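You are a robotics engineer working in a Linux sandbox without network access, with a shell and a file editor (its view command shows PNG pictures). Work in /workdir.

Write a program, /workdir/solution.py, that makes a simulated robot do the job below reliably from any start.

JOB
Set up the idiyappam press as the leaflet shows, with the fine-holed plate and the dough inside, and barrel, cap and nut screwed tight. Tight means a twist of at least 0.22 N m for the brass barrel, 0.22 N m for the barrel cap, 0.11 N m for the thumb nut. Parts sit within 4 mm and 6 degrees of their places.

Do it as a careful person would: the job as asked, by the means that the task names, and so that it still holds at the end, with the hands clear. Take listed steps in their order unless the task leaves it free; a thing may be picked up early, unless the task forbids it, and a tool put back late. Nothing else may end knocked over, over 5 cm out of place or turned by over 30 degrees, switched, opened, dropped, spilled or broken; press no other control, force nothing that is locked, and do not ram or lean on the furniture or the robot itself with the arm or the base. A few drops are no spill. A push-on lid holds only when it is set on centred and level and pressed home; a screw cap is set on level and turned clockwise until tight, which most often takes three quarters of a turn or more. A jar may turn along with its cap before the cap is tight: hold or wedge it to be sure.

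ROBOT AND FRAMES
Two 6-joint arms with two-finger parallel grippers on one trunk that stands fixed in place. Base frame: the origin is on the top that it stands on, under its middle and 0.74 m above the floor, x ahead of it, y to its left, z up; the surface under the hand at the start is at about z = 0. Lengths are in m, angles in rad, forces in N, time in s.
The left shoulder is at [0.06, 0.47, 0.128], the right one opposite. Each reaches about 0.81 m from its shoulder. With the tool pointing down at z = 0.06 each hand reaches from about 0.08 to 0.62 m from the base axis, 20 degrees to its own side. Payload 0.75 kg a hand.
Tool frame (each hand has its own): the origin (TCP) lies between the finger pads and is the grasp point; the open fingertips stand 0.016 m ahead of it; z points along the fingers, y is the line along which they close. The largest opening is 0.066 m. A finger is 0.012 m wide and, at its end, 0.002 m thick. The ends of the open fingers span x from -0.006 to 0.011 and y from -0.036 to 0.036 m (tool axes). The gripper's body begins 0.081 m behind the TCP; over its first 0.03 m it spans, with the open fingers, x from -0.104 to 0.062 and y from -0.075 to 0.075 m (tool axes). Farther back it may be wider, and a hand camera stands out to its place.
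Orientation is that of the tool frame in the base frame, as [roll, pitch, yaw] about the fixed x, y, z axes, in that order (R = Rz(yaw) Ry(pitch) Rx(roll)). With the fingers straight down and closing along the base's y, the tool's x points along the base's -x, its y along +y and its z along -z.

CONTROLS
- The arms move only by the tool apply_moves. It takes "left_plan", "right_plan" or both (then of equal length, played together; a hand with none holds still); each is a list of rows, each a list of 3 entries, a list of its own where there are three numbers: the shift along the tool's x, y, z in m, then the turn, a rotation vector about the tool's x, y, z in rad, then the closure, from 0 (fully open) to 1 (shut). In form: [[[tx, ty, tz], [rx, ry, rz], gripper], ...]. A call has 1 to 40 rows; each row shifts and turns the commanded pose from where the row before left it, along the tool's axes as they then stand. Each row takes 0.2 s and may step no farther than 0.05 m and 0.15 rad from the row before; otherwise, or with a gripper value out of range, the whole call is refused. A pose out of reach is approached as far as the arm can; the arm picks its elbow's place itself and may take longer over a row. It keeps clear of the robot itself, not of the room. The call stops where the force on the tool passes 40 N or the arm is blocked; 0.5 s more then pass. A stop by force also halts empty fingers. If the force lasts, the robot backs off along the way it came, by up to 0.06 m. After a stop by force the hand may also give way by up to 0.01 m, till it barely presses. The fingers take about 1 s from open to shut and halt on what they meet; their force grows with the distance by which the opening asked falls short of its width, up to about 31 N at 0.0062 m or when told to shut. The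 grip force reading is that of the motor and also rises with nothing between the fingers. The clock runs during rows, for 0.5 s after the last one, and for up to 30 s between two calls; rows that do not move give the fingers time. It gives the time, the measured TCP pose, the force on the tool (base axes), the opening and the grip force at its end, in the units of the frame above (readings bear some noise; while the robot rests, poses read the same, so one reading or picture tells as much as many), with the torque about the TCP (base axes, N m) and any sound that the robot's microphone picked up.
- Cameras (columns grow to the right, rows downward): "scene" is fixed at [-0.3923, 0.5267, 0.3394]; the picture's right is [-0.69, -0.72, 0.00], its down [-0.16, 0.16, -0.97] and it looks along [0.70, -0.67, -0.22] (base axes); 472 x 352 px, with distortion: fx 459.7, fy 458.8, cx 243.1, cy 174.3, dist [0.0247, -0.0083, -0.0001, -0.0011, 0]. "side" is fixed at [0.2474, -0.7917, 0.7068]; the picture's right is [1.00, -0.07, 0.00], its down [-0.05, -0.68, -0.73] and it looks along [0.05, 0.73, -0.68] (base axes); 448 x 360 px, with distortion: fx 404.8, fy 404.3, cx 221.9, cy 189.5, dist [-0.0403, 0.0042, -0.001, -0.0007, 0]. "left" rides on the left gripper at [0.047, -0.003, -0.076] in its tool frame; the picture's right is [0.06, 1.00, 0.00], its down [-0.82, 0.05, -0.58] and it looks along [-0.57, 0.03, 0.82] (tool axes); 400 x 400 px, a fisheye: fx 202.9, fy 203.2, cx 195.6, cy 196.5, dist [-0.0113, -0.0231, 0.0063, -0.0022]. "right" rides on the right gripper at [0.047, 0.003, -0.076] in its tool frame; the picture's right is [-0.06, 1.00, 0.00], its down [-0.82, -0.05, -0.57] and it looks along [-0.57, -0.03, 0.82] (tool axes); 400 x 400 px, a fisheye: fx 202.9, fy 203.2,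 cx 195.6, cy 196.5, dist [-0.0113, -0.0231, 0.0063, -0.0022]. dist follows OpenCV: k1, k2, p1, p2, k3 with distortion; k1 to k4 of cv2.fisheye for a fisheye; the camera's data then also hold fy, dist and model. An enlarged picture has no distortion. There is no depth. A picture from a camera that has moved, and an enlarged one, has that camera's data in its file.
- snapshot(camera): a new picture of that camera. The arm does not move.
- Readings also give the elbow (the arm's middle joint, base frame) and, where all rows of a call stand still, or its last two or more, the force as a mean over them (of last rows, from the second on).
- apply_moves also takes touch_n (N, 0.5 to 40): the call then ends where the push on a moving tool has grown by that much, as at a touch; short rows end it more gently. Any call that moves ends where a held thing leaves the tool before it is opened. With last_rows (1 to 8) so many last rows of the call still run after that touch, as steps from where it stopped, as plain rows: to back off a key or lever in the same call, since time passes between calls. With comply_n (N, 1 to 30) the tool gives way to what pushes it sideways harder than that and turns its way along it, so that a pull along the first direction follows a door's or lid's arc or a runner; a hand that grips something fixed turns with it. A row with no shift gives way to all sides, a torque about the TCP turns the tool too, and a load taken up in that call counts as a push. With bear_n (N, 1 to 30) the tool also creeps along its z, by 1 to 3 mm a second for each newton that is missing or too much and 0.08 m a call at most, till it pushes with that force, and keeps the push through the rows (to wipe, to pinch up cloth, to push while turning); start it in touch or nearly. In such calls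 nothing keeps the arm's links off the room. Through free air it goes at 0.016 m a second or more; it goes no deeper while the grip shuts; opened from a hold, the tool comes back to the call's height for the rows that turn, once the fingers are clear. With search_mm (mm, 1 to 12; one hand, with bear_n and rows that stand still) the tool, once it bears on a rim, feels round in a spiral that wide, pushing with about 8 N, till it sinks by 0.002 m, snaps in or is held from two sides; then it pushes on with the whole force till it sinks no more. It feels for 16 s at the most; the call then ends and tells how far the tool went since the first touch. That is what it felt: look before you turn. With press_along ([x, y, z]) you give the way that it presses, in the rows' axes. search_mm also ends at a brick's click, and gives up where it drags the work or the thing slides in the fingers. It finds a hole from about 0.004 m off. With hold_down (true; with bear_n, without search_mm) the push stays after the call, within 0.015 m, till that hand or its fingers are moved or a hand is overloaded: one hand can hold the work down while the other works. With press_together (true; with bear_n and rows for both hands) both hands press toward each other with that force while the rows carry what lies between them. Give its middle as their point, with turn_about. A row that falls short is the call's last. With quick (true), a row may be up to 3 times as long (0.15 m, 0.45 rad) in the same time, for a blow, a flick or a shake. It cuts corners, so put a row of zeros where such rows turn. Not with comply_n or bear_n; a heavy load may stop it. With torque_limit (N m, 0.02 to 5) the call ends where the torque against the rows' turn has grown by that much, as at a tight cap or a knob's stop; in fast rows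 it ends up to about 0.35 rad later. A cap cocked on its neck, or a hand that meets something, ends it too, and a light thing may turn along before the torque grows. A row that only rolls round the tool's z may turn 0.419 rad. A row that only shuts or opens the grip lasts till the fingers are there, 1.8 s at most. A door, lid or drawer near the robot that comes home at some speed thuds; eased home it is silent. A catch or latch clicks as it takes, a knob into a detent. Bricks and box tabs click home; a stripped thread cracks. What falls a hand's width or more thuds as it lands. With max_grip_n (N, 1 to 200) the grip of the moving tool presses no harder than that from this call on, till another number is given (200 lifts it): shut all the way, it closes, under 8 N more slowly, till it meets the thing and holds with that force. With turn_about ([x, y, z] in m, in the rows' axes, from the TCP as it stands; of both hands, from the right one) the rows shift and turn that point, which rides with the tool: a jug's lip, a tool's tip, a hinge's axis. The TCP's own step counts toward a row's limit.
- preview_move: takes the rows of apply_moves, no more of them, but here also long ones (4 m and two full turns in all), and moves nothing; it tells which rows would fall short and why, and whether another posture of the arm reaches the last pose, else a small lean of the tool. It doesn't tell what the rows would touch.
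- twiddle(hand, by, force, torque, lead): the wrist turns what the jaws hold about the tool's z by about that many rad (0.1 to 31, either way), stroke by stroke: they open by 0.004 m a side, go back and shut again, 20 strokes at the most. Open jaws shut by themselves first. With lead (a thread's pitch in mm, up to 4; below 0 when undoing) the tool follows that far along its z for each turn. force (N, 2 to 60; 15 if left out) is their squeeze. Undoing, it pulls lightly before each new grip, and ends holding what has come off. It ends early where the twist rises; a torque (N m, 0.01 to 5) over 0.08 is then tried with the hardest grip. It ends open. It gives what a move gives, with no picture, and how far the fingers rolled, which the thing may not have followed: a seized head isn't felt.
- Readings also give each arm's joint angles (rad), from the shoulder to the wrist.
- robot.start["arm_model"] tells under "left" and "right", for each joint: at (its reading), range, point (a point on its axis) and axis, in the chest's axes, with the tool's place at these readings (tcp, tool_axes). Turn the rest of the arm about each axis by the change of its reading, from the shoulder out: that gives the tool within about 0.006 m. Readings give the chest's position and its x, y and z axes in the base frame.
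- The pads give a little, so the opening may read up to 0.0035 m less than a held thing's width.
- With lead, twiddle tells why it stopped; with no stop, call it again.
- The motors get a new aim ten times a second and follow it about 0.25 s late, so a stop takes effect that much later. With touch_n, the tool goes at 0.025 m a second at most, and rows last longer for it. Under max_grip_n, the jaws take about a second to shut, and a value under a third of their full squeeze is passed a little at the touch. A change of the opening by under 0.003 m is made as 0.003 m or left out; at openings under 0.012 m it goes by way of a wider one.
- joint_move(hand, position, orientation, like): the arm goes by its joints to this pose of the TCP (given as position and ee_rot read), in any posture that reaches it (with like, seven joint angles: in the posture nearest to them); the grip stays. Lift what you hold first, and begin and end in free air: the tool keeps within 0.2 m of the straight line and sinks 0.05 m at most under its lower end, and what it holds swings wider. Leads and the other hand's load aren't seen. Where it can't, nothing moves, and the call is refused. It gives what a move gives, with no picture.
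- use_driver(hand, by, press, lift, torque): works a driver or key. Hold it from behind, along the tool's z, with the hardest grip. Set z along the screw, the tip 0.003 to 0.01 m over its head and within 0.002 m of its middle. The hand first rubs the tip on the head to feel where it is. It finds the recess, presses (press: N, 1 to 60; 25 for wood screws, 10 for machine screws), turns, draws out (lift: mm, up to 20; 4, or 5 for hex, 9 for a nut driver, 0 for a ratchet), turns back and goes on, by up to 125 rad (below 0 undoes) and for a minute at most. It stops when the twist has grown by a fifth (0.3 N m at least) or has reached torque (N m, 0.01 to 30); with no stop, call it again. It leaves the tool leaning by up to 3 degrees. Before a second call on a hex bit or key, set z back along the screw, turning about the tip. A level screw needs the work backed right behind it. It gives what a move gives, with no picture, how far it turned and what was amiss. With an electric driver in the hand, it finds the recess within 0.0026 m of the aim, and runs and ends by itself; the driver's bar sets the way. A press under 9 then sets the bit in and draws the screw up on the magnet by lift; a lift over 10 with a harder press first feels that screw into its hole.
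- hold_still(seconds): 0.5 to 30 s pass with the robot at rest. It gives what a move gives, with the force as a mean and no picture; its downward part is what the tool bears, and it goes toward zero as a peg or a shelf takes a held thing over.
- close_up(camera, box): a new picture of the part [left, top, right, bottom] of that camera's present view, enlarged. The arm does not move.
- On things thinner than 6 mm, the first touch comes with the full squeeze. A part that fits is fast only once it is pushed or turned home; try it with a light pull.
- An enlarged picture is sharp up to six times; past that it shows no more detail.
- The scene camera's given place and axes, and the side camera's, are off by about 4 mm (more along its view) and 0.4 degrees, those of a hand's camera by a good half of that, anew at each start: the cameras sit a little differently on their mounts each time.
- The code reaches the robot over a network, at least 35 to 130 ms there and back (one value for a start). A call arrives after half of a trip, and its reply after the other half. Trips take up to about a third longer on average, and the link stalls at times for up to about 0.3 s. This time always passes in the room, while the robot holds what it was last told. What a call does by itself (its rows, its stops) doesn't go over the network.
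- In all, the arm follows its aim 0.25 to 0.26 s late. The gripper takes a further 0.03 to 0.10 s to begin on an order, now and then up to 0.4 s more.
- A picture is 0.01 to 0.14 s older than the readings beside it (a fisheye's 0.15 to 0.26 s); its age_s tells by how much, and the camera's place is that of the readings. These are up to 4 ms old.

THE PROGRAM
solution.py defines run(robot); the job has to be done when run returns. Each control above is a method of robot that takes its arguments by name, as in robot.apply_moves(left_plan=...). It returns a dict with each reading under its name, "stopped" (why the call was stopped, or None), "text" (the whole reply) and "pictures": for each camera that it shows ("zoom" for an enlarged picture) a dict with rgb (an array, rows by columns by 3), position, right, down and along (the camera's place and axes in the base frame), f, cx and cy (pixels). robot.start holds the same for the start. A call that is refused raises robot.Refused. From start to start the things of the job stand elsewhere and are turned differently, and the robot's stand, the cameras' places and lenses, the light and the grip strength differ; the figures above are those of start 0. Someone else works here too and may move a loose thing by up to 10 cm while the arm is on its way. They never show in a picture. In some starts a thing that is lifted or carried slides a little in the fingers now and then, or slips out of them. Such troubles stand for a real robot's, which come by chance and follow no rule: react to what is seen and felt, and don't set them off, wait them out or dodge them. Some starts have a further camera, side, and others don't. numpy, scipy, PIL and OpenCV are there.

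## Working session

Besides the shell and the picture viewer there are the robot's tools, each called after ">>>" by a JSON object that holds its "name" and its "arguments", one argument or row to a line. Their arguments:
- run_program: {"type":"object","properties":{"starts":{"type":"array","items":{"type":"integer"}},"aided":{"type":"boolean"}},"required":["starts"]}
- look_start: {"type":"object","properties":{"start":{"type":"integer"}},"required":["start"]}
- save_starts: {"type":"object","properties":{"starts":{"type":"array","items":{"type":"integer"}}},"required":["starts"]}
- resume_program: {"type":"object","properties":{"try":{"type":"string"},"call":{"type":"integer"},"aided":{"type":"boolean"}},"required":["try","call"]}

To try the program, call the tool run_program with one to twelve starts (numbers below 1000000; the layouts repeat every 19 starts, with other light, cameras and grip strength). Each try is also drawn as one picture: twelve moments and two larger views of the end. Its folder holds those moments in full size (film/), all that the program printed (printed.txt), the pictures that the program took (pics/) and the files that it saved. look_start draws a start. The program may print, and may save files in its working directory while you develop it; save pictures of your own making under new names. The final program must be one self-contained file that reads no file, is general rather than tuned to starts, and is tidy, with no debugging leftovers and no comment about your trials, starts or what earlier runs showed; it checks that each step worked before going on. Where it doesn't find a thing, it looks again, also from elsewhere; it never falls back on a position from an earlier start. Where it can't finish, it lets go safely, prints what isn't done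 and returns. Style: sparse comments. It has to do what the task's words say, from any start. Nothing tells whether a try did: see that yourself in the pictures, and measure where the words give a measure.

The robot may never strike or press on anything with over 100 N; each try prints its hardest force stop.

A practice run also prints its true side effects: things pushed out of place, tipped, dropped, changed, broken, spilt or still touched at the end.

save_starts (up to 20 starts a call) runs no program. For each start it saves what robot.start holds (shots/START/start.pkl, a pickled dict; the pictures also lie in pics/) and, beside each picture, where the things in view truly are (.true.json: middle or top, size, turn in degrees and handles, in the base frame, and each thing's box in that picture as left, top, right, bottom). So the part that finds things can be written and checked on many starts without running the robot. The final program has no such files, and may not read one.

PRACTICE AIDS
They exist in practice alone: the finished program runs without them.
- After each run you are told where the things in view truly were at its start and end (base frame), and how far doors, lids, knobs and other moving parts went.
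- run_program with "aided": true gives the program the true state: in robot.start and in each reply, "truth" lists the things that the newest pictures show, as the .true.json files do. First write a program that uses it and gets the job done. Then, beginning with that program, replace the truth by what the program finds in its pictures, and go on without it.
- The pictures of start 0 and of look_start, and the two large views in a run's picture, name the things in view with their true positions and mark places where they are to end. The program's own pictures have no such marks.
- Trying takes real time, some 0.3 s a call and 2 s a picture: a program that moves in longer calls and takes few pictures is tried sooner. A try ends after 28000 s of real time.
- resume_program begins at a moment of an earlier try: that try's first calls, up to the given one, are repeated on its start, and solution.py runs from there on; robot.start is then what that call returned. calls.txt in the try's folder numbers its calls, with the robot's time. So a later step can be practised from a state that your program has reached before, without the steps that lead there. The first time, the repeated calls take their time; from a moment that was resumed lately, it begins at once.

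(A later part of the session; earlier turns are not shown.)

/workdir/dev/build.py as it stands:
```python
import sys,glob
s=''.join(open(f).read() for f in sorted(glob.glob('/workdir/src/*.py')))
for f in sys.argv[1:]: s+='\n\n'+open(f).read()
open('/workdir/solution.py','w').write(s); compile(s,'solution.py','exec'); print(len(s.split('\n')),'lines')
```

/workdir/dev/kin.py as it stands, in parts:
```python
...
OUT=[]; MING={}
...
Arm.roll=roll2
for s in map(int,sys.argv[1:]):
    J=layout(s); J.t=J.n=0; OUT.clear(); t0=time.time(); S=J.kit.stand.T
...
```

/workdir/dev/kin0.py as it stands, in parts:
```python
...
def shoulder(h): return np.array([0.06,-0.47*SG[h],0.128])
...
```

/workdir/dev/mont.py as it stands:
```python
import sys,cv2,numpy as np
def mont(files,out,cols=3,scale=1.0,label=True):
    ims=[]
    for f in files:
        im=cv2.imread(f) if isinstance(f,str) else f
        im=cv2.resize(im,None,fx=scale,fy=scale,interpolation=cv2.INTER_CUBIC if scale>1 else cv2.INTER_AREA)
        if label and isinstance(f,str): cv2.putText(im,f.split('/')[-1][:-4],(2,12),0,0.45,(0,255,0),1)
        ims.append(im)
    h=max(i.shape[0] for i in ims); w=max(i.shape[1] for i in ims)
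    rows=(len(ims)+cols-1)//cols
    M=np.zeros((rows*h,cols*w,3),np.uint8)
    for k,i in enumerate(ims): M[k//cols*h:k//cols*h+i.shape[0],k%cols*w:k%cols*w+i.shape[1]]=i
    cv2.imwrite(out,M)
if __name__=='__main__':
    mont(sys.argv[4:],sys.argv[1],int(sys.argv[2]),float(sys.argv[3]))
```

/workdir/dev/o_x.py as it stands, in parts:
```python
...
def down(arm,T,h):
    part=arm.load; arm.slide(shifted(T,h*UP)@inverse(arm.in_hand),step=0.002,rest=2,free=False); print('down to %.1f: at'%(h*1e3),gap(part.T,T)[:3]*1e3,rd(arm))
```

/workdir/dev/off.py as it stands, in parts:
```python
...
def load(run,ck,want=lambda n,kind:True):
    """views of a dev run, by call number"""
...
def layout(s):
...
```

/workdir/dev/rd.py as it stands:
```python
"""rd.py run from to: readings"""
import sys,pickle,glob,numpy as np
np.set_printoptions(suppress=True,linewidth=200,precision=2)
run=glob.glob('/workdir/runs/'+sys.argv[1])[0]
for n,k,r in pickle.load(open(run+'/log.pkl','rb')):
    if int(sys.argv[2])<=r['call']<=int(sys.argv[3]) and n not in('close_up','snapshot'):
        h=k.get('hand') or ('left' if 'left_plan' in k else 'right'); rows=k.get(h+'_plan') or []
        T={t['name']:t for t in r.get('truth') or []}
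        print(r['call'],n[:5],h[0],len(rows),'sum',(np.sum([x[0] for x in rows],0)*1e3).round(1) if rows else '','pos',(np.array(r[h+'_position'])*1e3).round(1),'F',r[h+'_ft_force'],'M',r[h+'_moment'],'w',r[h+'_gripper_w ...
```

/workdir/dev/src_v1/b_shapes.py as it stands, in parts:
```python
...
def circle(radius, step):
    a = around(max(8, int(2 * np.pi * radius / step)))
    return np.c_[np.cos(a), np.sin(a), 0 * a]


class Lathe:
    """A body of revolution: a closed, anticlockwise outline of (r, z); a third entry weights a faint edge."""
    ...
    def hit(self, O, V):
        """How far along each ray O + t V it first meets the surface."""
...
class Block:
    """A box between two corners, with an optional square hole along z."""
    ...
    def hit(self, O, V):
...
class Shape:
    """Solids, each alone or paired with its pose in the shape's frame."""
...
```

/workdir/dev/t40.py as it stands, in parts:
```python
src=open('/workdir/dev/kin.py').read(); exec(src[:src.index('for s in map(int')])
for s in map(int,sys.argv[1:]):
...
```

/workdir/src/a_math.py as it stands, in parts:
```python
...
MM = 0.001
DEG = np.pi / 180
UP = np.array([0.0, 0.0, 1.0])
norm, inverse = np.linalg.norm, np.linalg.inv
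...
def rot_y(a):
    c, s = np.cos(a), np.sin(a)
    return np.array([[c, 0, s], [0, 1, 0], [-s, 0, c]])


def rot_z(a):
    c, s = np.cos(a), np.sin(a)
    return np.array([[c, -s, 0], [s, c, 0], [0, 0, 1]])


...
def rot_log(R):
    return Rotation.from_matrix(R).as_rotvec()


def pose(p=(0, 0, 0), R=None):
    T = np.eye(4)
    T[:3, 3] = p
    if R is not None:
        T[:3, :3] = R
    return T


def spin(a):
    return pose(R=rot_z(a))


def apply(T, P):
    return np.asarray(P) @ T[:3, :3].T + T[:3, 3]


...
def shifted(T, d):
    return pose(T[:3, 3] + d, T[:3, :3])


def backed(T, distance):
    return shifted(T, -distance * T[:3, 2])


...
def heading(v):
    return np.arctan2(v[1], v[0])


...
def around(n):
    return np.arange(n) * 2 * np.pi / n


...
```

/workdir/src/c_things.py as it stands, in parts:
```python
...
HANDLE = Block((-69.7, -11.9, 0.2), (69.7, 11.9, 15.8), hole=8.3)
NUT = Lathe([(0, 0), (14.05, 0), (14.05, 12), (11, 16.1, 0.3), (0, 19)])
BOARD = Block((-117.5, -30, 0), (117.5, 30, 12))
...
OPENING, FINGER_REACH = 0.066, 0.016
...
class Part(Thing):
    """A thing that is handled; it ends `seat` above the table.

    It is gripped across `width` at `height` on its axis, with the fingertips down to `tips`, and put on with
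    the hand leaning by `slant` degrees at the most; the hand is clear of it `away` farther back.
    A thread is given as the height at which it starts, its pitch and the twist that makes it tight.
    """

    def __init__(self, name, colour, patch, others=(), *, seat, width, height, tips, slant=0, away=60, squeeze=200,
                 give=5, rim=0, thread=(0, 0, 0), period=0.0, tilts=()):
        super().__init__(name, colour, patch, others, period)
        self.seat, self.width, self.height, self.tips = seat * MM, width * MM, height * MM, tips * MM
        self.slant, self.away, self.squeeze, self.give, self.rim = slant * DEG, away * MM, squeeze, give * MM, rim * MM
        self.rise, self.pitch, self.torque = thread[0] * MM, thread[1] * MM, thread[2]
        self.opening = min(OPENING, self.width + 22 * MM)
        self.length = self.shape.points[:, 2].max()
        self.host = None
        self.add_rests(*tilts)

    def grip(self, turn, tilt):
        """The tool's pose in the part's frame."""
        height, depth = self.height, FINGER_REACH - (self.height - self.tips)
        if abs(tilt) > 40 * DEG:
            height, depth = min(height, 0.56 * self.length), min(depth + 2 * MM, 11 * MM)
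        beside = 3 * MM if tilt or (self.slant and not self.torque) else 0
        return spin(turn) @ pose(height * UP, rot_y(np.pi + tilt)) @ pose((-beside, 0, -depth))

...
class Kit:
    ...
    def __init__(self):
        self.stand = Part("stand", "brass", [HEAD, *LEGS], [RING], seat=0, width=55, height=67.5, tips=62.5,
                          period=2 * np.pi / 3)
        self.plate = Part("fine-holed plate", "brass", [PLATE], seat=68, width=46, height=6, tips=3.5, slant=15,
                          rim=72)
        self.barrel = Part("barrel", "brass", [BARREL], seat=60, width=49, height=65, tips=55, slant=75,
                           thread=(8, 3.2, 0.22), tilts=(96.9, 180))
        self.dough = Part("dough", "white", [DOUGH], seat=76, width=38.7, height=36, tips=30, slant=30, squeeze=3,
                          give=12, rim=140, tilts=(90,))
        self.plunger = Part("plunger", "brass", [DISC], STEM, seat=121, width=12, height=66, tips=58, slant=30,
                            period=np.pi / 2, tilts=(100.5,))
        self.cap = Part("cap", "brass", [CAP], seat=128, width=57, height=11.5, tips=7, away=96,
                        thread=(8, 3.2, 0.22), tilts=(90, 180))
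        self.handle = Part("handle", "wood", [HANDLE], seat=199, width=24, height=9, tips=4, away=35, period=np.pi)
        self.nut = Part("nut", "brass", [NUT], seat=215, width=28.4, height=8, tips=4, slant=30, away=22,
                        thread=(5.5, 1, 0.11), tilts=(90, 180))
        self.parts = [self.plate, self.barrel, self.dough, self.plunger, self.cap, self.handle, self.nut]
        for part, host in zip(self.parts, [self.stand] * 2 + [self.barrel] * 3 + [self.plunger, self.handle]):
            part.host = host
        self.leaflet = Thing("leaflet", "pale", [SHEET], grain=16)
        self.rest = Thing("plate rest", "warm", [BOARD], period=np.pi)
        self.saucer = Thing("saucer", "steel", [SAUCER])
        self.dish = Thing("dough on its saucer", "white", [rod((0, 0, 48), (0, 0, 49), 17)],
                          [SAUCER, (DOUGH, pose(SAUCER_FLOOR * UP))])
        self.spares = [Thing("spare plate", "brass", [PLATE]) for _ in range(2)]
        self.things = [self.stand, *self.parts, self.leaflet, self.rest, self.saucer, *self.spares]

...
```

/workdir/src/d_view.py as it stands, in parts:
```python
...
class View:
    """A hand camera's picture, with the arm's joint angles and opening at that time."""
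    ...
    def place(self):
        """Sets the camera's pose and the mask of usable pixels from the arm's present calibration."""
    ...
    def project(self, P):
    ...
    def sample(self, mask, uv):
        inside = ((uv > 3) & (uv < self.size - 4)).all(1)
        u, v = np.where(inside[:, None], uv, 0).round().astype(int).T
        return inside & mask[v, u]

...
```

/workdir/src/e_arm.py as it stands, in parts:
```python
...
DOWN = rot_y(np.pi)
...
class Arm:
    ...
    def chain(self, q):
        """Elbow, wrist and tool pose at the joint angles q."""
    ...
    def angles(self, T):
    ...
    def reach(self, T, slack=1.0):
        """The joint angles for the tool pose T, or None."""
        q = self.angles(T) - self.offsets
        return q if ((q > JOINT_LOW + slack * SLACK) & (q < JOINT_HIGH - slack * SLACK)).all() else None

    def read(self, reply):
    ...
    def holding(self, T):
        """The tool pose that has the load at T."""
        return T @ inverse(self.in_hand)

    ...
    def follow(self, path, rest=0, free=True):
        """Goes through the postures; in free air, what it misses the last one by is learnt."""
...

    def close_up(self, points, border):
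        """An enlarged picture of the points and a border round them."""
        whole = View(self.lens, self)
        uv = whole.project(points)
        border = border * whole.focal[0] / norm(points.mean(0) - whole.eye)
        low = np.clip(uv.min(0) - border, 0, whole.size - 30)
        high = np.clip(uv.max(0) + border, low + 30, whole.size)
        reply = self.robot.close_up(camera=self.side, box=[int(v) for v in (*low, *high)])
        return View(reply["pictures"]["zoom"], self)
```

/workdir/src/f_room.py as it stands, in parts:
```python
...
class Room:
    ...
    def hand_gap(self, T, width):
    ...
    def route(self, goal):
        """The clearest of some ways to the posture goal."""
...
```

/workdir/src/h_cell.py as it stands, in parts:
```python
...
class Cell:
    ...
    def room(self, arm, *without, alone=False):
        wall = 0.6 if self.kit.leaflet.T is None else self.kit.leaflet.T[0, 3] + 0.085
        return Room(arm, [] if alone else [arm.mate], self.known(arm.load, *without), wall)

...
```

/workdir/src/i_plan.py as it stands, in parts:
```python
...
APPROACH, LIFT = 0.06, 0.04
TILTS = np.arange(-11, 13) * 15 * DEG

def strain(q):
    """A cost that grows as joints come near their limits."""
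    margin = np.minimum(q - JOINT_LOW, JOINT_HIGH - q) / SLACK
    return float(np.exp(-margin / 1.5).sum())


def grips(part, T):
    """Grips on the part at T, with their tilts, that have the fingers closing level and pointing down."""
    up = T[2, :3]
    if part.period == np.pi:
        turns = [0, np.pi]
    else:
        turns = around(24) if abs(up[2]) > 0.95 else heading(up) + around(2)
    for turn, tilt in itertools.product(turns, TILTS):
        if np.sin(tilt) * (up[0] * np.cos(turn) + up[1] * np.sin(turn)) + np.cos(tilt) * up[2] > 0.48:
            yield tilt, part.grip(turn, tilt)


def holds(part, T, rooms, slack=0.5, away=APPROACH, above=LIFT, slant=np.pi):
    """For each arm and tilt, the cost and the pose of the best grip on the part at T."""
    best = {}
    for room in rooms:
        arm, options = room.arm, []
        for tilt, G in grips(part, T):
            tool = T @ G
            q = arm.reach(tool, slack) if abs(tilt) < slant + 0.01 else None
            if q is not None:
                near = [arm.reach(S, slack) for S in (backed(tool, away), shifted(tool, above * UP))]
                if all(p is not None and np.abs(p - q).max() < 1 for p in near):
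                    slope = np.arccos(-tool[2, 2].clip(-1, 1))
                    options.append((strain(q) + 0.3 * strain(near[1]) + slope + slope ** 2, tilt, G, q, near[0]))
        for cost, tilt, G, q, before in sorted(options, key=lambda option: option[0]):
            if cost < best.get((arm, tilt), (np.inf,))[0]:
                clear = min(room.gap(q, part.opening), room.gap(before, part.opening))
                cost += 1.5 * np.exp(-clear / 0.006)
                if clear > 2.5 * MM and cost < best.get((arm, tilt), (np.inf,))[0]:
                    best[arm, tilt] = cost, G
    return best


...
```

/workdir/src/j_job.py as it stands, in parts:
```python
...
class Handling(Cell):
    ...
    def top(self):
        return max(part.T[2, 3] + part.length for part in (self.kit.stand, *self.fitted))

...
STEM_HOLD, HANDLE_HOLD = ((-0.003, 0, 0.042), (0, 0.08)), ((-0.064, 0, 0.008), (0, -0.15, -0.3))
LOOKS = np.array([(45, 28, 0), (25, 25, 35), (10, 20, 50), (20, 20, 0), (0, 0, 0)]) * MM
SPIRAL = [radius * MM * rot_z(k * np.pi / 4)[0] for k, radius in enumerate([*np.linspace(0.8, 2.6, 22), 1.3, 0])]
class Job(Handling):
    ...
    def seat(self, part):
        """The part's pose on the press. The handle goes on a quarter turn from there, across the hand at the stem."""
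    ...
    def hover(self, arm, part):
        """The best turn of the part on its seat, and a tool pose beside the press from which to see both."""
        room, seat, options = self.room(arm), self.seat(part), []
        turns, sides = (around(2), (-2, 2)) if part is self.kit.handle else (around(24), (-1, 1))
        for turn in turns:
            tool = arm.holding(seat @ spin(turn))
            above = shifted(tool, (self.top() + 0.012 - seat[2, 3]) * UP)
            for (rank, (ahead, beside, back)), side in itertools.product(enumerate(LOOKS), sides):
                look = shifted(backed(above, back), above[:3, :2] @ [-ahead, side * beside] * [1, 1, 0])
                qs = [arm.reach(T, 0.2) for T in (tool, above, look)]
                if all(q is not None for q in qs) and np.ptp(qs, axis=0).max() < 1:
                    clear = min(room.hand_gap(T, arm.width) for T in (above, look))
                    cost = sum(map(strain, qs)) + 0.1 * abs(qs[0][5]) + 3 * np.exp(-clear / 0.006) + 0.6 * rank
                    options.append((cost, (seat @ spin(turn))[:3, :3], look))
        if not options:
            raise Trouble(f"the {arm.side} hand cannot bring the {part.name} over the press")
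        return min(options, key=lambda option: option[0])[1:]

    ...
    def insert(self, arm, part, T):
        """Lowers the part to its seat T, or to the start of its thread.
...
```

```bash
cd /workdir; sed -n 9,40p runs/006_start0/printed.txt | cut -c1-200 | head -12; cat > dev/o_t.py <<'E'
def go(J):
    import re
    K=J.kit; arm=J.arms[1]; part=K.nut; part.T=pose((-0.006,-0.356,0)); n=0
    arm.follow(J.room(arm).route(arm.reach(pose((0.18,-0.15,0.25),rot_z(1.2)@DOWN))),rest=2)
    for yaw in (0.5,2.1):
        try: RB.joint_move(hand='right',position=[-0.006,-0.356,0.1],orientation=Rotation.from_matrix(rot_z(yaw)@DOWN).as_euler('xyz').tolist()); print('moved')
        except RB.Refused as e: print(str(e)[:200])
    rng=np.random.default_rng(0); room=J.room(arm); room.points=room.points[:1]+5; res=[]
    while len(res)<260:
        ln,way,roll=rng.uniform(25,70)*DEG,rng.uniform(180,260)*DEG,rng.uniform(0,2*np.pi)
        R=rot_z(way)@rot_y(np.pi-ln)@rot_z(roll); w=OPENING
        tips=np.array([(x,s*w/2,0.016) for x in(-0.002,0.009) for s in(-1,1)])@R.T
        low=tips[tips[:,2].argmin()]; tip=min((t for t in tips if t[2]<low[2]+0.006),key=lambda t:t@[0.6,0.8,0])
        tool=pose(part.T[:3,3]+[0,0,0.012]-tip,R); q=arm.angles(tool)
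        if q[0]>1.32 or q[2]>3.05 or abs(q[5])>2.98 or room.hand_gap(tool,w)<0: continue
        far=shifted(tool,np.array([0.08,0.1,0.03])); q0=arm.angles(far)
        if q0[0]>1.32 or abs(q0[5])>3: continue
        aims=[arm.aim]+[arm.chain(arm.q+(q0-arm.q)*k/3)[2] for k in range(1,4)]+[tool]
        rows=[[S[:3,3].tolist(),rot_log(S[:3,:3]).tolist(),0.0] for S in (inverse(A)@B for A,B in zip(aims,aims[1:]))]
        try: t=RB.preview_move(right_plan=rows)['text']
        except RB.Refused as e: continue
        m=re.search(r'\(row (\d).*short by ([\d.]+) m',t)
        res.append((0 if 'every row' in t else float(m.group(2))+(m.group(1)!='4') if m else 2,ln/DEG,way/DEG,roll/DEG,q,tool))
    pickle.dump(res,open('res.pkl','wb'))
    for r in sorted(res,key=lambda r:r[0])[:14]: print(*[np.round(x,3) for x in r[:5]])
    print(sum(r[0]>1 for r in res))
E
python3 dev/build.py dev/o_dev.py dev/o_t.py
```

```text
0.4 0.12 1.3 every row is in reach
0.4 0.12 1.4 right hand would fall short: row 3 (row 3: the arm would meet the robot's body; short by 0.024 m and 0.052 rad; no clear posture reaches the last pose from here; it does with the tool tur
0.4 0.12 1.6 right hand would fall short: row 3, 4, 5 (row 3: the arm would meet the robot's body; short by 0.024 m and 0.052 rad; no clear posture reaches the last pose from here)
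0.4 0.12 1.9 right hand would fall short: row 3, 4, 5, 6, 7, 8 (row 3: the arm would meet the robot's body; short by 0.024 m and 0.052 rad; no clear posture reaches the last pose from here)
0.3 0.05 1.3 every row is in reach
0.3 0.05 1.4 right hand would fall short: row 3 (row 3: the arm would meet the robot's body; short by 0.017 m and 0.052 rad; no clear posture reaches the last pose from here; it does with the tool tur
0.3 0.05 1.6 right hand would fall short: row 3, 4, 5 (row 3: the arm would meet the robot's body; short by 0.017 m and 0.052 rad; no clear posture reaches the last pose from here; it does with the to
0.3 0.05 1.9 right hand would fall short: row 3, 4, 5, 6, 7, 8 (row 3: the arm would meet the robot's body; short by 0.017 m and 0.052 rad; no clear posture reaches the last pose from here)
0.42 0.06 1.3 every row is in reach
0.42 0.06 1.4 right hand would fall short: row 3 (row 3: the arm would meet the robot's body; short by 0.025 m and 0.052 rad; no clear posture reaches the last pose from here; it does with the tool tu
0.42 0.06 1.6 right hand would fall short: row 3, 4, 5 (row 3: the arm would meet the robot's body; short by 0.025 m and 0.052 rad; no clear posture reaches the last pose from here)
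0.42 0.06 1.9 right hand would fall short: row 3, 4, 5, 6, 7, 8 (row 3: the arm would meet the robot's body; short by 0.025 m and 0.052 rad; no clear posture reaches the last pose from here)
1934 lines
```

>>> {"name": "run_program", "arguments": {
  "starts": [15]
}}

```text
start 15: the program ran to its end; ended at 0 s after 0 calls; force stops 0; side effects: none; picture: runs/051_start15/film.png
truly, at the start (base frame, m): press stand middle [0.186, -0.031, 0.036], turned 105.0 degrees; fine-holed plate middle [0.292, 0.232, 0.026], turned -105.0 degrees; dough roll middle [0.102, 0.309, 0.027], turned -110.0 degrees; brass plunger middle [0.185, -0.215, 0.053], turned 26.0 degrees; cross handle middle [0.258, -0.302, 0.008], turned 99.0 degrees; brass barrel middle [0.125, 0.122, 0.029], turned -6.0 degrees; barrel cap middle [0.08, -0.259, 0.012], turned -73.0 degrees; thumb nut middle [-0.006, -0.356, 0.01], turned 56.0 degrees; slotted plate middle [0.272, 0.154, 0.026], turned -75.0 degrees; leaflet middle [0.494, -0.085, 0.133], turned -92.0 degrees; plate rest middle [0.292, 0.232, 0.011], turned -105.0 degrees; star plate middle [0.313, 0.309, 0.026], turned -105.0 degrees; steel saucer middle [0.102, 0.309, 0.006], turned -110.0 degrees
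truly, at the end (base frame, m): press stand middle [0.186, -0.031, 0.036], turned 105.0 degrees; fine-holed plate middle [0.292, 0.232, 0.026], turned -105.0 degrees; dough roll middle [0.102, 0.309, 0.027], turned -110.0 degrees; brass plunger middle [0.185, -0.215, 0.053], turned 26.0 degrees; cross handle middle [0.258, -0.302, 0.008], turned 99.0 degrees; brass barrel middle [0.125, 0.122, 0.029], turned -6.0 degrees; barrel cap middle [0.08, -0.259, 0.012], turned -73.0 degrees; thumb nut middle [-0.006, -0.356, 0.01], turned 56.0 degrees; slotted plate middle [0.272, 0.154, 0.026], turned -75.0 degrees; leaflet middle [0.494, -0.085, 0.133], turned -92.0 degrees; plate rest middle [0.292, 0.232, 0.011], turned -105.0 degrees; star plate middle [0.313, 0.309, 0.026], turned -105.0 degrees; steel saucer middle [0.102, 0.309, 0.006], turned -110.0 degrees
Traceback (most recent call last):
  File "solution.py", line 1898, in run
    go(JOB)
    ~~^^^^^
  File "solution.py", line 1911, in go
    arm.follow(J.room(arm).route(arm.reach(pose((0.18,-0.15,0.25),rot_z(1.2)@DOWN))),rest=2)
               ~~~~~~~~~~~~~~~~~^^^^^^^^^^^^^^^^^^^^^^^^^^^^^^^^^^^^^^^^^^^^^^^^^^^^
  File "solution.py", line 843, in route
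    raise Trouble(f"there is no clear way for the {arm.side} arm")
<run_path>.Trouble: there is no clear way for the right arm
```

```bash
cd /workdir; sed -i 's/    arm.follow(J.room(arm).route(arm.reach(pose((0.18,-0.15,0.25),rot_z(1.2)@DOWN))),rest=2)/    J.park(arm.mate); J.travel(arm,pose((0.18,-0.2,0.22),rot_z(1.1)@DOWN))/' dev/o_t.py; python3 dev/build.py dev/o_dev.py dev/o_t.py
```

```text
1934 lines
```

>>> {"name": "run_program", "arguments": {
  "starts": [15]
}}

```text
start 15: the program ran to its end; ended at 38 s after 266 calls; force stops 0; side effects: none; picture: runs/052_start15/film.png
truly, at the start (base frame, m): press stand middle [0.186, -0.031, 0.036], turned 105.0 degrees; fine-holed plate middle [0.292, 0.232, 0.026], turned -105.0 degrees; dough roll middle [0.102, 0.309, 0.027], turned -110.0 degrees; brass plunger middle [0.185, -0.215, 0.053], turned 26.0 degrees; cross handle middle [0.258, -0.302, 0.008], turned 99.0 degrees; brass barrel middle [0.125, 0.122, 0.029], turned -6.0 degrees; barrel cap middle [0.08, -0.259, 0.012], turned -73.0 degrees; thumb nut middle [-0.006, -0.356, 0.01], turned 56.0 degrees; slotted plate middle [0.272, 0.154, 0.026], turned -75.0 degrees; leaflet middle [0.494, -0.085, 0.133], turned -92.0 degrees; plate rest middle [0.292, 0.232, 0.011], turned -105.0 degrees; star plate middle [0.313, 0.309, 0.026], turned -105.0 degrees; steel saucer middle [0.102, 0.309, 0.006], turned -110.0 degrees
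truly, at the end (base frame, m): press stand middle [0.186, -0.031, 0.036], turned 105.0 degrees; fine-holed plate middle [0.292, 0.232, 0.026], turned -105.0 degrees; dough roll middle [0.102, 0.309, 0.027], turned -110.0 degrees; brass plunger middle [0.185, -0.215, 0.053], turned 26.0 degrees; cross handle middle [0.258, -0.302, 0.008], turned 99.0 degrees; brass barrel middle [0.125, 0.122, 0.029], turned -6.0 degrees; barrel cap middle [0.08, -0.259, 0.012], turned -73.0 degrees; thumb nut middle [-0.006, -0.356, 0.01], turned 56.0 degrees; star plate middle [0.313, 0.309, 0.026], turned -105.0 degrees; steel canister middle [0.54, 0.57, 0.068], turned -76.0 degrees; leaflet middle [0.494, -0.085, 0.133], turned -92.0 degrees; plate rest middle [0.292, 0.232, 0.011], turned -105.0 degrees; steel saucer middle [0.102, 0.309, 0.006], turned -110.0 degrees; slotted plate middle [0.272, 0.154, 0.026], turned -75.0 degrees
it found no way there; nothing moved
it found no way there; nothing moved
0 67.702 216.804 272.782 [1.23 0.25 2.51 0.54 1.5  1.82]
0 62.007 218.399 83.654 [ 1.28  0.17  2.53  0.54  1.46 -1.43]
0 68.829 220.294 271.241 [1.26 0.28 2.48 0.52 1.52 1.79]
0 56.571 203.514 276.355 [1.16 0.02 2.65 0.62 1.35 2.  ]
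0 65.55 207.339 86.02 [ 1.14  0.19  2.58  0.6   1.44 -1.41]
0 51.636 207.226 109.152 [ 1.28  0.    2.62  0.63  1.3  -0.85]
0 42.141 199.486 105.971 [ 1.32 -0.19  2.71  0.65  1.18 -0.73]
0 56.774 216.111 288.52 [1.31 0.1  2.56 0.56 1.39 2.2 ]
0 63.994 221.517 267.693 [1.29 0.2  2.51 0.5  1.48 1.75]
0 46.641 195.718 97.186 [ 1.22 -0.17  2.73  0.68  1.23 -0.95]
0 57.927 209.485 94.617 [ 1.23  0.08  2.6   0.6   1.38 -1.19]
0 49.071 206.418 110.908 [ 1.3  -0.04  2.63  0.63  1.27 -0.79]
0 59.523 209.082 283.674 [1.21 0.11 2.59 0.6  1.39 2.09]
0 60.806 215.117 91.277 [ 1.27  0.14  2.55  0.57  1.43 -1.28]
0
```

```bash
cd /workdir; cat > dev/t62.py <<'E'
import sys; sys.path.insert(0,'/workdir/dev')
exec(open('/workdir/dev/off.py').read())
res=pickle.load(open('/workdir/runs/052_start15/res.pkl','rb'))
print(len(res),sum(r[0]==0 for r in res))
for lo in range(0,360,30):
    R=[r for r in res if lo<=r[3]<lo+30]
    print(lo,' '.join(f"{r[1]:.0f}/{r[2]:.0f}:{'ok' if r[0]==0 else int(r[0]*1e3)}" for r in sorted(R,key=lambda r:r[1])[::max(1,len(R)//14)]))
J=layout(15); arm=J.arms[1]
# which hand points come how near to the shoulder axis
Bp=Shape(Block((-104,-75,-111),(62,75,-81)),grain=10).points
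rows=[]
for r in res:
    P=apply(r[5],Bp)-arm.shoulder*[1,1,0]; d=np.hypot(P[:,0],P[:,1]); i=d.argmin()
    e,w,_=arm.chain(r[4]); rows.append((r[0],d[i],P[i,2],r[4][0],r[4][2],r[4][4],r[4][5]))
rows=np.array(rows); ok=rows[:,0]==0
for name,k in(('ok',ok),('bad',~ok)):
    print(name,np.percentile(rows[k][:,1:],[0,10,50,90,100],axis=0).round(3))
E
OMP_NUM_THREADS=1 python3 dev/t62.py
```

```text
260 25
0 28/197:96 32/187:100 36/180:101 38/208:84 39/195:21 41/195:91 43/189:92 43/221:77 45/198:90 46/201:84 48/207:81 51/210:78 52/211:7 54/202:82 56/211:76 58/225:61
30 35/190:80 39/183:52 40/189:53 42/191:63 42/220:79 43/217:78 44/221:75 44/183:59 45/222:75 46/207:75 48/187:74 49/209:59 51/188:65 52/208:74 52/195:79 54/220:68 54/207:56 56/181:86
60 37/185:14 40/185:14 41/202:4 43/187:28 45/182:16 45/209:34 48/198:52 50/201:4 52/191:33 53/191:33 54/186:15 55/184:49 56/214:ok 57/209:38 60/182:40 63/213:7 66/207:ok
90 41/181:25 42/199:ok 42/185:15 45/184:22 45/189:12 46/195:7 46/191:10 46/187:19 47/196:ok 48/200:6 49/206:ok 49/204:ok 51/203:ok 51/189:9 52/207:ok 58/209:ok 61/215:ok 63/203:4
120 38/188:26 39/187:27 39/193:22 40/180:30 41/194:20 42/197:29
150 31/180:35 31/187:31 31/181:36 40/192:35 43/183:38
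180 26/188:101 26/193:100 26/207:88 27/182:110 28/209:88 28/184:104 28/200:95 29/194:99 30/183:30 30/186:103 31/208:85 33/204:90 34/183:104 35/215:79 35/194:93 36/207:87 37/205:88 37/219:74 37/198:19 39/185:32 39/186:99 40/187:97 40/194:22 40/182:36 41/226:66 41/213:80
210 33/191:83 33/199:96 34/183:79 36/185:51 36/198:93 36/195:71 38/191:97 39/199:75 39/194:77 40/222:77 40/217:78 42/222:75 43/208:80 43/192:88 44/191:56
240 38/182:46 38/188:42 40/193:27 43/202:38 45/210:49 46/200:16 46/206:4 46/209:24 49/205:51 50/198:46 50/181:50 51/187:37 52/208:5 53/196:54 54/202:41 55/199:48 55/205:32 58/183:80 58/201:40 61/215:11 62/218:4 63/191:55 64/222:ok
270 39/196:18 42/181:35 44/203:ok 45/194:20 46/190:23 48/196:14 49/198:10 49/191:25 50/185:26 51/181:42 51/209:ok 53/186:31 55/183:25 57/216:ok 59/199:6 61/181:42 68/217:ok
300 39/188:32 44/194:25 48/185:34 49/181:35 50/187:31 50/192:20 54/205:7 54/211:15 55/214:ok 56/202:8 56/209:17 56/193:16 57/199:26
330 34/186:35 37/191:34 37/190:39 39/184:33 40/181:47 40/181:46 41/183:33 41/181:47 45/185:37 45/192:26 45/202:20 49/187:31 49/191:32 51/195:27 51/196:27 52/184:37 52/203:16 53/211:7 54/204:14 57/189:27
ok [[ 0.04  0.09  1.14  2.48  1.18 -1.43]
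 [ 0.04  0.1   1.2   2.52  1.23 -1.33]
 [ 0.08  0.15  1.26  2.62  1.35 -0.79]
 [ 0.09  0.16  1.31  2.7   1.48  2.27]
 [ 0.1   0.16  1.32  2.77  1.52  2.46]]
bad [[ 0.    0.07  0.77  2.54  0.95 -2.94]
 [ 0.01  0.09  1.01  2.65  1.09 -2.65]
 [ 0.04  0.12  1.18  2.75  1.23 -0.75]
 [ 0.07  0.16  1.29  2.87  1.33  2.23]
 [ 0.1   0.18  1.32  2.95  1.45  2.92]]
```

```bash
cd /workdir; python3 dev/lg.py 048_start45 395 470 | grep -n "nut\|Trouble\| x " | cut -c1-170 | head -24
```

```text
50:452 684 == mount nut: ck_452
51:452 684 mount nut
53:452 684 hop nut right tilt 15 None
54:452 684 pick right nut [4 -4 19]L165
55:455 695 fit nut q0.74 d [-0.1 -0.6 0.8 -0. -0.1 0. ] at [304.7 21.2 0.8] L0.1 err [4.1 -2.8 -0. ]
56:457 697 fit nut q0.76 d [0.1 -0.4 -0.1 -0.3 -0.2 -0.2] at [304.8 20.8 0.7] L0.5 err [4.2 -3.1 -0.1]
57:459 698 fit nut q0.70 d [0.1 0.1 -0. 0. -0.1 0.2] at [305. 21. 0.6] L0.5 err [4.4 -3. -0.2]
58:462 702 close_on right nut
60:465 705 fit nut q0.73 d [0.7 -0.5 -0.3 -2.6 -2.6 -0. ] at [304.6 19. 38.4] L4.1 err [4.6 -2.5 -0.4]
61:465 705 put_on right nut
62:467 709 fit nut q0.72 d [0. -0. 0.1 -0.1 -0.1 0.1] at [185.1 -114.4 241.3] L0.3 err [4.5 -2.6 0.5]
```

```bash
cd /workdir; python3 dev/lg.py 048_start45 467 486 | cut -c1-170; python3 dev/rd.py 048_start45 470 484 'thumb nut' 'brass plunger' | cut -c1-250; python3 dev/mont.py /tmp/m.png 4 0.9 runs/048_start45/v0459.jpg runs/048_start45/v0465.jpg runs/048_start45/v0469.jpg runs/048_start45/v0471.jpg
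```

```text
# 048_start45
467 709 fit nut q0.72 d [0. -0. 0.1 -0.1 -0.1 0.1] at [185.1 -114.4 241.3] L0.3 err [4.5 -2.6 0.5]
468 709 fit stand q0.72 d [0.8 0.3 0.2 0. 0.1 -0.2] at [191.2 -64.4 0.2] L0.1 err [3.3 -1.4 0.7]
469 709 fit handle q0.82 d [-1.4 1. -0.7 -0.1 -0.1 0.1] at [190.2 -63.5 198.5] L0.0 err [3.2 -1.5 -0.5]
471 712 fit nut q0.73 d [0. 0. 0. 0. 0. -0.] at [189.8 -63.5 238.6] L0.4 err [5.2 -1.6 -0.2]
471 712 lower right [190 -63 230]L0
474 716 -> lower True left [1.6 -0. 1.2 0.3 -0.2 -0.1]
477 718 entry [-1.4 -1.6 12.6 -0.5 0.3 0.2]
477 718 insert right nut [190 -63 215]L0
477 718 lower right [190 -63 220]L0 0.002
480 722 -> lower True left [0.6 0.8 1.1 0.5 -0.1 0.1]
480 722 -> insert True
481 724 !! heard: thud
482 726 is_seated right nut 0.005
483 726 fit stand q0.75 d [0.2 0. 0.3 0.1 0.1 0.2] at [191.3 -64.4 0.3] L0.1 err [3.4 -1.4 0.8]
484 726 fit handle q0.81 d [-0.4 0.1 0.1 0. 0.1 0.9] at [191.2 -64.4 199.4] L0.2 err [4.2 -1.5 0.4]
485 726 fit nut q0.39 d [-0.6 3.3 10. -0.6 -0.3 0. ] at [190.6 -61.2 231. ] L0.7 err [-77.1 -350.2 230.2]
486 726 fit nut q0.24 d [-1.5 -2.4 -0. 0. -0. -0. ] at [189.7 -66.9 220.9] L0.0 err [-77.9 -356. 220.1]
486 726 -> is_seated False
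486 726 x the nut does not sit at its place
486 726 x the nut does not sit at its place
486 726 == recover: ck_486
486 726 recover nut
486 726 free_hands
470 apply r 6 sum [38.6 32.7 20. ] pos [188.9 -68.  259.4] F [-1.8, -5.4, -4.8] M [0.15, 0.01, -0.03] w 0.0264 g 32.8 None ([0.185, -0.062, 0.247], -23.0, 4) ([0.187, -0.063, 0.173], 51.0, 0)
472 apply r 3 sum [-2.1 -1.1 -0.9] pos [189.9 -67.2 256.9] F [1.8, 5.1, 2.2] M [-0.13, 0.05, 0.01] w 0.0264 g 32.8 None ([0.186, -0.061, 0.245], -23.0, 4) ([0.187, -0.063, 0.173], 51.0, 0)
473 apply r 3 sum [-0.7 -1.4 -0.5] pos [190.7 -68.  254.2] F [3.3, 6.5, 1.2] M [-0.13, 0.02, 0.03] w 0.0264 g 32.9 None ([0.187, -0.061, 0.243], -23.0, 4) ([0.187, -0.063, 0.173], 51.0, 0)
474 apply r 4 sum [ 0.4 -1.7  3.6] pos [190.9 -68.1 251.4] F [4.0, 6.3, 1.9] M [-0.13, -0.03, 0.03] w 0.0264 g 32.9 None ([0.187, -0.061, 0.24], -23.0, 4) ([0.187, -0.063, 0.173], 51.0, 0)
475 apply r 1 sum [-0.2 -0.4  4.9] pos [189.2 -68.  250.6] F [2.2, 4.7, 2.5] M [0.02, -0.03, 0.0] w 0.0264 g 32.6 None ([0.185, -0.062, 0.239], -23.0, 5) ([0.187, -0.063, 0.173], 51.0, 0)
476 apply r 1 sum [-2.1  1.9  6.1] pos [188.6 -68.9 248.1] F [0.6, -0.4, 0.9] M [0.0, 0.03, 0.0] w 0.0264 g 33.3 None ([0.185, -0.062, 0.237], -23.0, 4) ([0.187, -0.063, 0.173], 51.0, 0)
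477 apply r 1 sum [ 1.4  1.2 -3. ] pos [188.1 -69.4 247.9] F [-3.0, -4.8, -4.2] M [0.16, -0.03, 0.0] w 0.0264 g 33.2 None ([0.184, -0.063, 0.236], -23.0, 4) ([0.187, -0.063, 0.173], 51.0, 0)
478 apply r 3 sum [-2.2 -0.6  2.8] pos [188.7 -68.1 244.9] F [2.6, 3.9, 1.9] M [-0.08, 0.1, 0.0] w 0.0264 g 33.0 None ([0.185, -0.062, 0.233], -23.0, 4) ([0.187, -0.063, 0.171], 51.0, 0)
479 apply r 3 sum [-0.8 -0.  -1.4] pos [189.4 -68.  244.1] F [2.4, 5.1, 3.9] M [-0.12, 0.01, 0.04] w 0.0264 g 32.5 None ([0.186, -0.061, 0.233], -23.0, 5) ([0.187, -0.062, 0.17], 51.0, 0)
480 apply r 4 sum [-1.6  0.4  6.7] pos [190.  -67.4 241.8] F [2.1, 3.7, 5.3] M [-0.15, 0.01, 0.04] w 0.0264 g 32.9 None ([0.186, -0.061, 0.23], -23.0, 5) ([0.188, -0.062, 0.168], 51.0, 1)
481 apply r 2 sum [0. 0. 0.] pos [190.  -67.4 241.7] F [1.5, 1.4, 1.1] M [-0.06, 0.04, 0.01] w 0.0505 g 0.1 None ([0.276, 0.2, 0.02], 83.0, 160) ([0.187, -0.063, 0.173], 51.0, 0)
482 apply r 4 sum [  2.4   0.4 -32.2] pos [193.5 -75.7 261.5] F [0.2, 0.4, -3.2] M [0.15, 0.0, -0.02] w 0.0505 g 0.0 None ([0.268, 0.289, 0.01], -155.0, 180) ([0.187, -0.063, 0.173], 51.0, 0)
```

View /tmp/m.png

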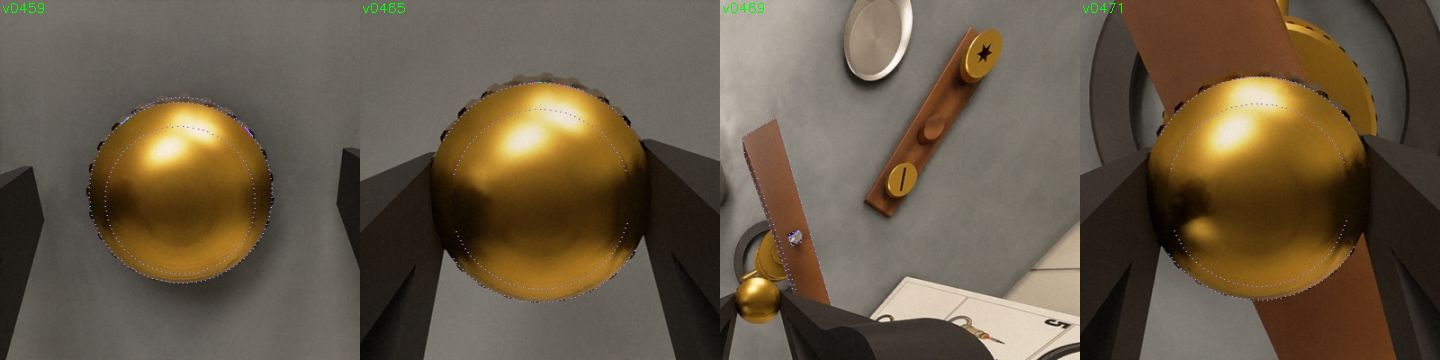

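```bash
cd /workdir; rm -rf /tmp/src_bak3; cp -r src /tmp/src_bak3; python3 - <<'E'
import re
def sub(f,a,b):
    s=open(f).read(); assert s.count(a)==1,(f,a,s.count(a)); open(f,'w').write(s.replace(a,b))
sub('src/c_things.py','NUT = Lathe([(0, 0), (14.05, 0), (14.05, 12), (11, 16.1, 0.3), (0, 19)])',
 'NUT = Lathe([(0, 12), (3.2, 12, 0), (3.2, 1.2), (4.5, 0), (14.05, 0), (14.05, 12), (11, 16.1, 0.3), (0, 19)])')
# grips
sub('src/i_plan.py','TILTS = np.arange(-11, 13) * 15 * DEG','TILTS = np.r_[np.arange(-165, 181, 15), 40, 130, -140] * DEG  # the last three just allow a low part to be turned over')
sub('src/i_plan.py','''    """Grips on the part at T, with their tilts, that have the fingers closing level and pointing down."""
    up = T[2, :3]
    if part.period == np.pi:
        turns = [0, np.pi]
    else:
        turns = around(24) if abs(up[2]) > 0.95 else heading(up) + around(2)
    for turn, tilt in itertools.product(turns, TILTS):
        if np.sin(tilt) * (up[0] * np.cos(turn) + up[1] * np.sin(turn)) + np.cos(tilt) * up[2] > 0.48:
            yield tilt, part.grip(turn, tilt)
''','''    """Grips on the part at T, with their tilts, that have the fingers closing about level and pointing down."""
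    for turn in around(2) if part.period == np.pi else heading(T[2]) + around(24):
        ahead, beside, up = T[2, :3] @ rot_z(turn)
        for tilt in TILTS:
            if abs(beside) < 0.3 and np.sin(tilt) * ahead + np.cos(tilt) * up > 0.48:
                yield tilt, part.grip(turn, tilt)
''')
sub('src/i_plan.py','''                    options.append((strain(q) + 0.3 * strain(near[1]) + slope + slope ** 2, tilt, G, q, near[0]))
''','''                    stretch = np.exp((norm(tool[:2, 3] - arm.shoulder[:2]) - part.reach) / 0.02)
                    cost = strain(q) + 0.3 * strain(near[1]) + slope + slope ** 2 + stretch + 5 * abs(tool[2, 1])
                    options.append((cost, tilt, G, q, near[0]))
''')
sub('src/c_things.py','''give=5, rim=0, thread=(0, 0, 0), period=0.0, tilts=()):''','''give=5, rim=0, reach=0.75, thread=(0, 0, 0), period=0.0, tilts=()):''')
sub('src/c_things.py','''        self.host = None
''','''        self.reach, self.host = reach, None
''')
sub('src/c_things.py','''tips=55, slant=75,
''','''tips=55, slant=75, reach=0.62,
''')
sub('src/c_things.py','''the hand is clear of it `away` farther back.
''','''the hand is clear of it `away` farther back. An arm lifts it
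    up to `reach` from its shoulder.
''')
# sight
sub('src/e_arm.py','''    def close_up(self, points, border):''','''    def sight(self, q, P):
        """The share of the points that the camera sees from the posture q, past the fingers and the load."""
        view = View(self.lens, self)
        view.q = q
        view.place()
        clear = self.load.shape.hit(view.tool @ self.in_hand, P, view.eye - P) > 1
        return np.mean(clear & view.sample(view.free, view.project(P)))

    def close_up(self, points, border):''')
sub('src/j_job.py','''        for turn in turns:
            tool = arm.holding(seat @ spin(turn))
            above = shifted(tool, (self.top() + 0.012 - seat[2, 3]) * UP)
            for (rank, (ahead, beside, back)), side in itertools.product(enumerate(LOOKS), sides):
                look = shifted(backed(above, back), above[:3, :2] @ [-ahead, side * beside] * [1, 1, 0])
                qs = [arm.reach(T, 0.2) for T in (tool, above, look)]
                if all(q is not None for q in qs) and np.ptp(qs, axis=0).max() < 1:
                    clear = min(room.hand_gap(T, arm.width) for T in (above, look))
                    cost = sum(map(strain, qs)) + 0.1 * abs(qs[0][5]) + 3 * np.exp(-clear / 0.006) + 0.6 * rank
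                    options.append((cost, (seat @ spin(turn))[:3, :3], look))
''','''        mouth = 0.025 * circle(1, 0.3) + np.r_[seat[:2, 3], self.top()]
        for (rank, (ahead, beside, back)), side in itertools.product(enumerate(LOOKS), sides):
            ways = []
            for turn in turns:
                tool = arm.holding(seat @ spin(turn))
                above = shifted(tool, (self.top() + 0.012 - seat[2, 3]) * UP)
                look = shifted(backed(above, back), above[:3, :2] @ [-ahead, side * beside] * [1, 1, 0])
                qs = [arm.reach(T, 0.2) for T in (tool, above, look)]
                if all(q is not None for q in qs) and np.ptp(qs, axis=0).max() < 1:
                    clear = min(room.hand_gap(T, arm.width) for T in (above, look))
                    cost = sum(map(strain, qs)) + 0.1 * abs(qs[0][5]) + 3 * np.exp(-clear / 0.006) + 0.5 * rank
                    ways.append((cost, (seat @ spin(turn))[:3, :3], look, qs[2]))
            for cost, R, look, q in sorted(ways, key=lambda way: way[0])[:1]:
                options.append((cost + 8 * max(0.7 - arm.sight(q, mouth), 0), R, look))
''')
sub('src/j_job.py','LOOKS = np.array([(45, 28, 0), (25, 25, 35), (10, 20, 50), (20, 20, 0), (0, 0, 0)]) * MM',
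 'LOOKS = np.array([(45, 28, 0), (25, 25, 35), (45, 55, 20), (10, 20, 50), (0, 60, 40), (20, 20, 0), (0, 0, 0)]) * MM')
E
cat >> dev/kin.py <<'E'
E
python3 - <<'E'
s=open('/workdir/dev/kin.py').read()
s=s.replace("for s in map(int,sys.argv[1:]):","""_h=Job.hover
def hover(J,arm,part):
    R,look=_h(J,arm,part); seat=J.seat(part); mouth=0.025*circle(1,0.3)+np.r_[seat[:2,3],J.top()]
    OUT.append(f'v{arm.sight(arm.reach(look,0),mouth):.1f}'); return R,look
Job.hover=hover
for s in map(int,sys.argv[1:]):""")
open('/workdir/dev/kin.py','w').write(s)
E
(OMP_NUM_THREADS=1 python3 dev/kin.py 0 1 2 3 4 5 6 7 8 9 > /tmp/k1.txt 2>&1 &) ; OMP_NUM_THREADS=1 python3 dev/kin.py 10 11 12 13 14 16 17 18 > /tmp/k2.txt 2>&1; sleep 20; cat /tmp/k1.txt /tmp/k2.txt | sed 's/\[.*//' | cut -c1-230
```

```text
0 moved 0 t511 n219 cpu14 fine: l15 v1.0 barr: l60 v0.1 doug: l30 v0.8 plun: r0 v1.0 cap: r0 v1.0 hand: r0 v1.0 nut: r0 v1.0 
1 moved 0 t563 n240 cpu39 fine: l0 v1.0 barr: l60 v0.0 doug: l0 v1.0 plun: l0 v1.0 cap: r0>(0.22,-0.04,0) l0 v1.0 hand: r0>(0.37,0.00,0) l0 v1.0 nut: r30 v1.0 
2 moved 0 t515 n219 cpu10 fine: l15 v0.9 barr: r60 v0.1 doug: l30 v0.7 plun: r0 v1.0 cap: r0 v1.0 hand: r0 v1.0 nut: r0 v1.0 
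3 moved 16 t576 n249 cpu35 fine: l0 v1.0 barr: r45 v0.2 doug: l0 v1.0 plun: r30 v0.8 cap: r0>(0.34,0.00,0) l0 v1.0 hand: r0>(0.32,0.03,0) l0 v1.0 nut: r15 v1.0 
4 moved 0 t545 n239 cpu29 fine: l0 v1.0 barr: l15 v0.8 doug: l0 v1.0 plun: r15 v1.0 cap: r15>(0.39,0.04,0) l0 v1.0 hand: r0>(0.37,0.00,0) l0 v0.8 nut: r30 v1.0 
5 moved 0 t543 n238 cpu28 fine: l0 v1.0 barr: l105>(0.22,0.14,97) l60 v0.0 doug: l15 v1.0 plun: r15 v1.0 cap: r15>(0.31,-0.02,0) l0 v1.0 hand: r0 v1.0 nut: r15 v1.0 
6 moved 0 t525 n219 cpu10 fine: l15 v1.0 barr: l60 v0.0 doug: l30 v1.0 plun: r0 v1.0 cap: r0 v1.0 hand: r0 v1.0 nut: r0 v1.0 
7 moved 21 t556 n238 cpu21 fine: l15 v1.0 barr: l60 v0.1 doug: l15 v1.0 plun: r0 v1.0 cap: r15>(0.31,-0.15,0) r0 v1.0 hand: r0 v1.0 nut: r15 v1.0 
10 moved 0 t561 n233 cpu38 fine: l15 v1.0 barr: l120>(0.17,0.30,97) l60 v0.8 doug: l30 v0.8 plun: r30 v0.8 cap: r30>(0.17,-0.24,0) r0 v1.0 hand: r0 v1.0 nut: r0 v1.0 
11 moved 0 t573 n247 cpu34 fine: l0 v1.0 barr: l105>(0.22,0.18,97) l60 v0.1 doug: l0 v1.0 plun: r15 v1.0 cap: r15>(0.35,0.04,0) l0 v1.0 hand: r0>(0.34,0.00,0) l0 v1.0 nut: r15 v1.0 
12 moved 0 t528 n222 cpu9 fine: l15 v0.9 barr: l60 v0.0 doug: l30 v0.7 plun: r0 v1.0 cap: r0 v1.0 hand: r0 v1.0 nut: r15 v1.0 
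13 moved 0 t522 n219 cpu13 fine: l0 v1.0 barr: l60 v0.8 doug: l15 v1.0 plun: r0 v1.0 cap: r0 v1.0 hand: r0 v0.8 nut: r0 v1.0 
14 moved 31 t572 n248 cpu36 fine: l0 v1.0 barr: l60 v0.8 doug: l0 v1.0 plun: r15 v1.0 cap: r30>(0.41,0.07,0) l0 v1.0 hand: r15>(0.41,0.03,0) l0 v0.8 nut: r30 v1.0 
16 moved 16 t561 n234 cpu20 fine: l15 v1.0 barr: l60 v0.1 doug: l15 v0.7 plun: r0 v1.0 cap: r0 v1.0 hand: r30>(0.23,-0.17,0) r0 v1.0 nut: r0 v1.0 
17 moved 0 t579 n240 cpu31 fine: l0 v1.0 barr: l60 v0.0 doug: l0 v1.0 plun: r30 v0.8 cap: r0>(0.26,-0.06,0) l0 v1.0 hand: r0>(0.27,-0.05,0) l0 v1.0 nut: r30 v1.0 
18 moved 75 t567 n242 cpu23 fine: l15 v1.0 barr: l105>(0.25,0.09,97) r60 v0.0 doug: l30 v0.9 plun: r15 v1.0 cap: r0 v1.0 hand: r0 v1.0 nut: r0 v1.0 
```

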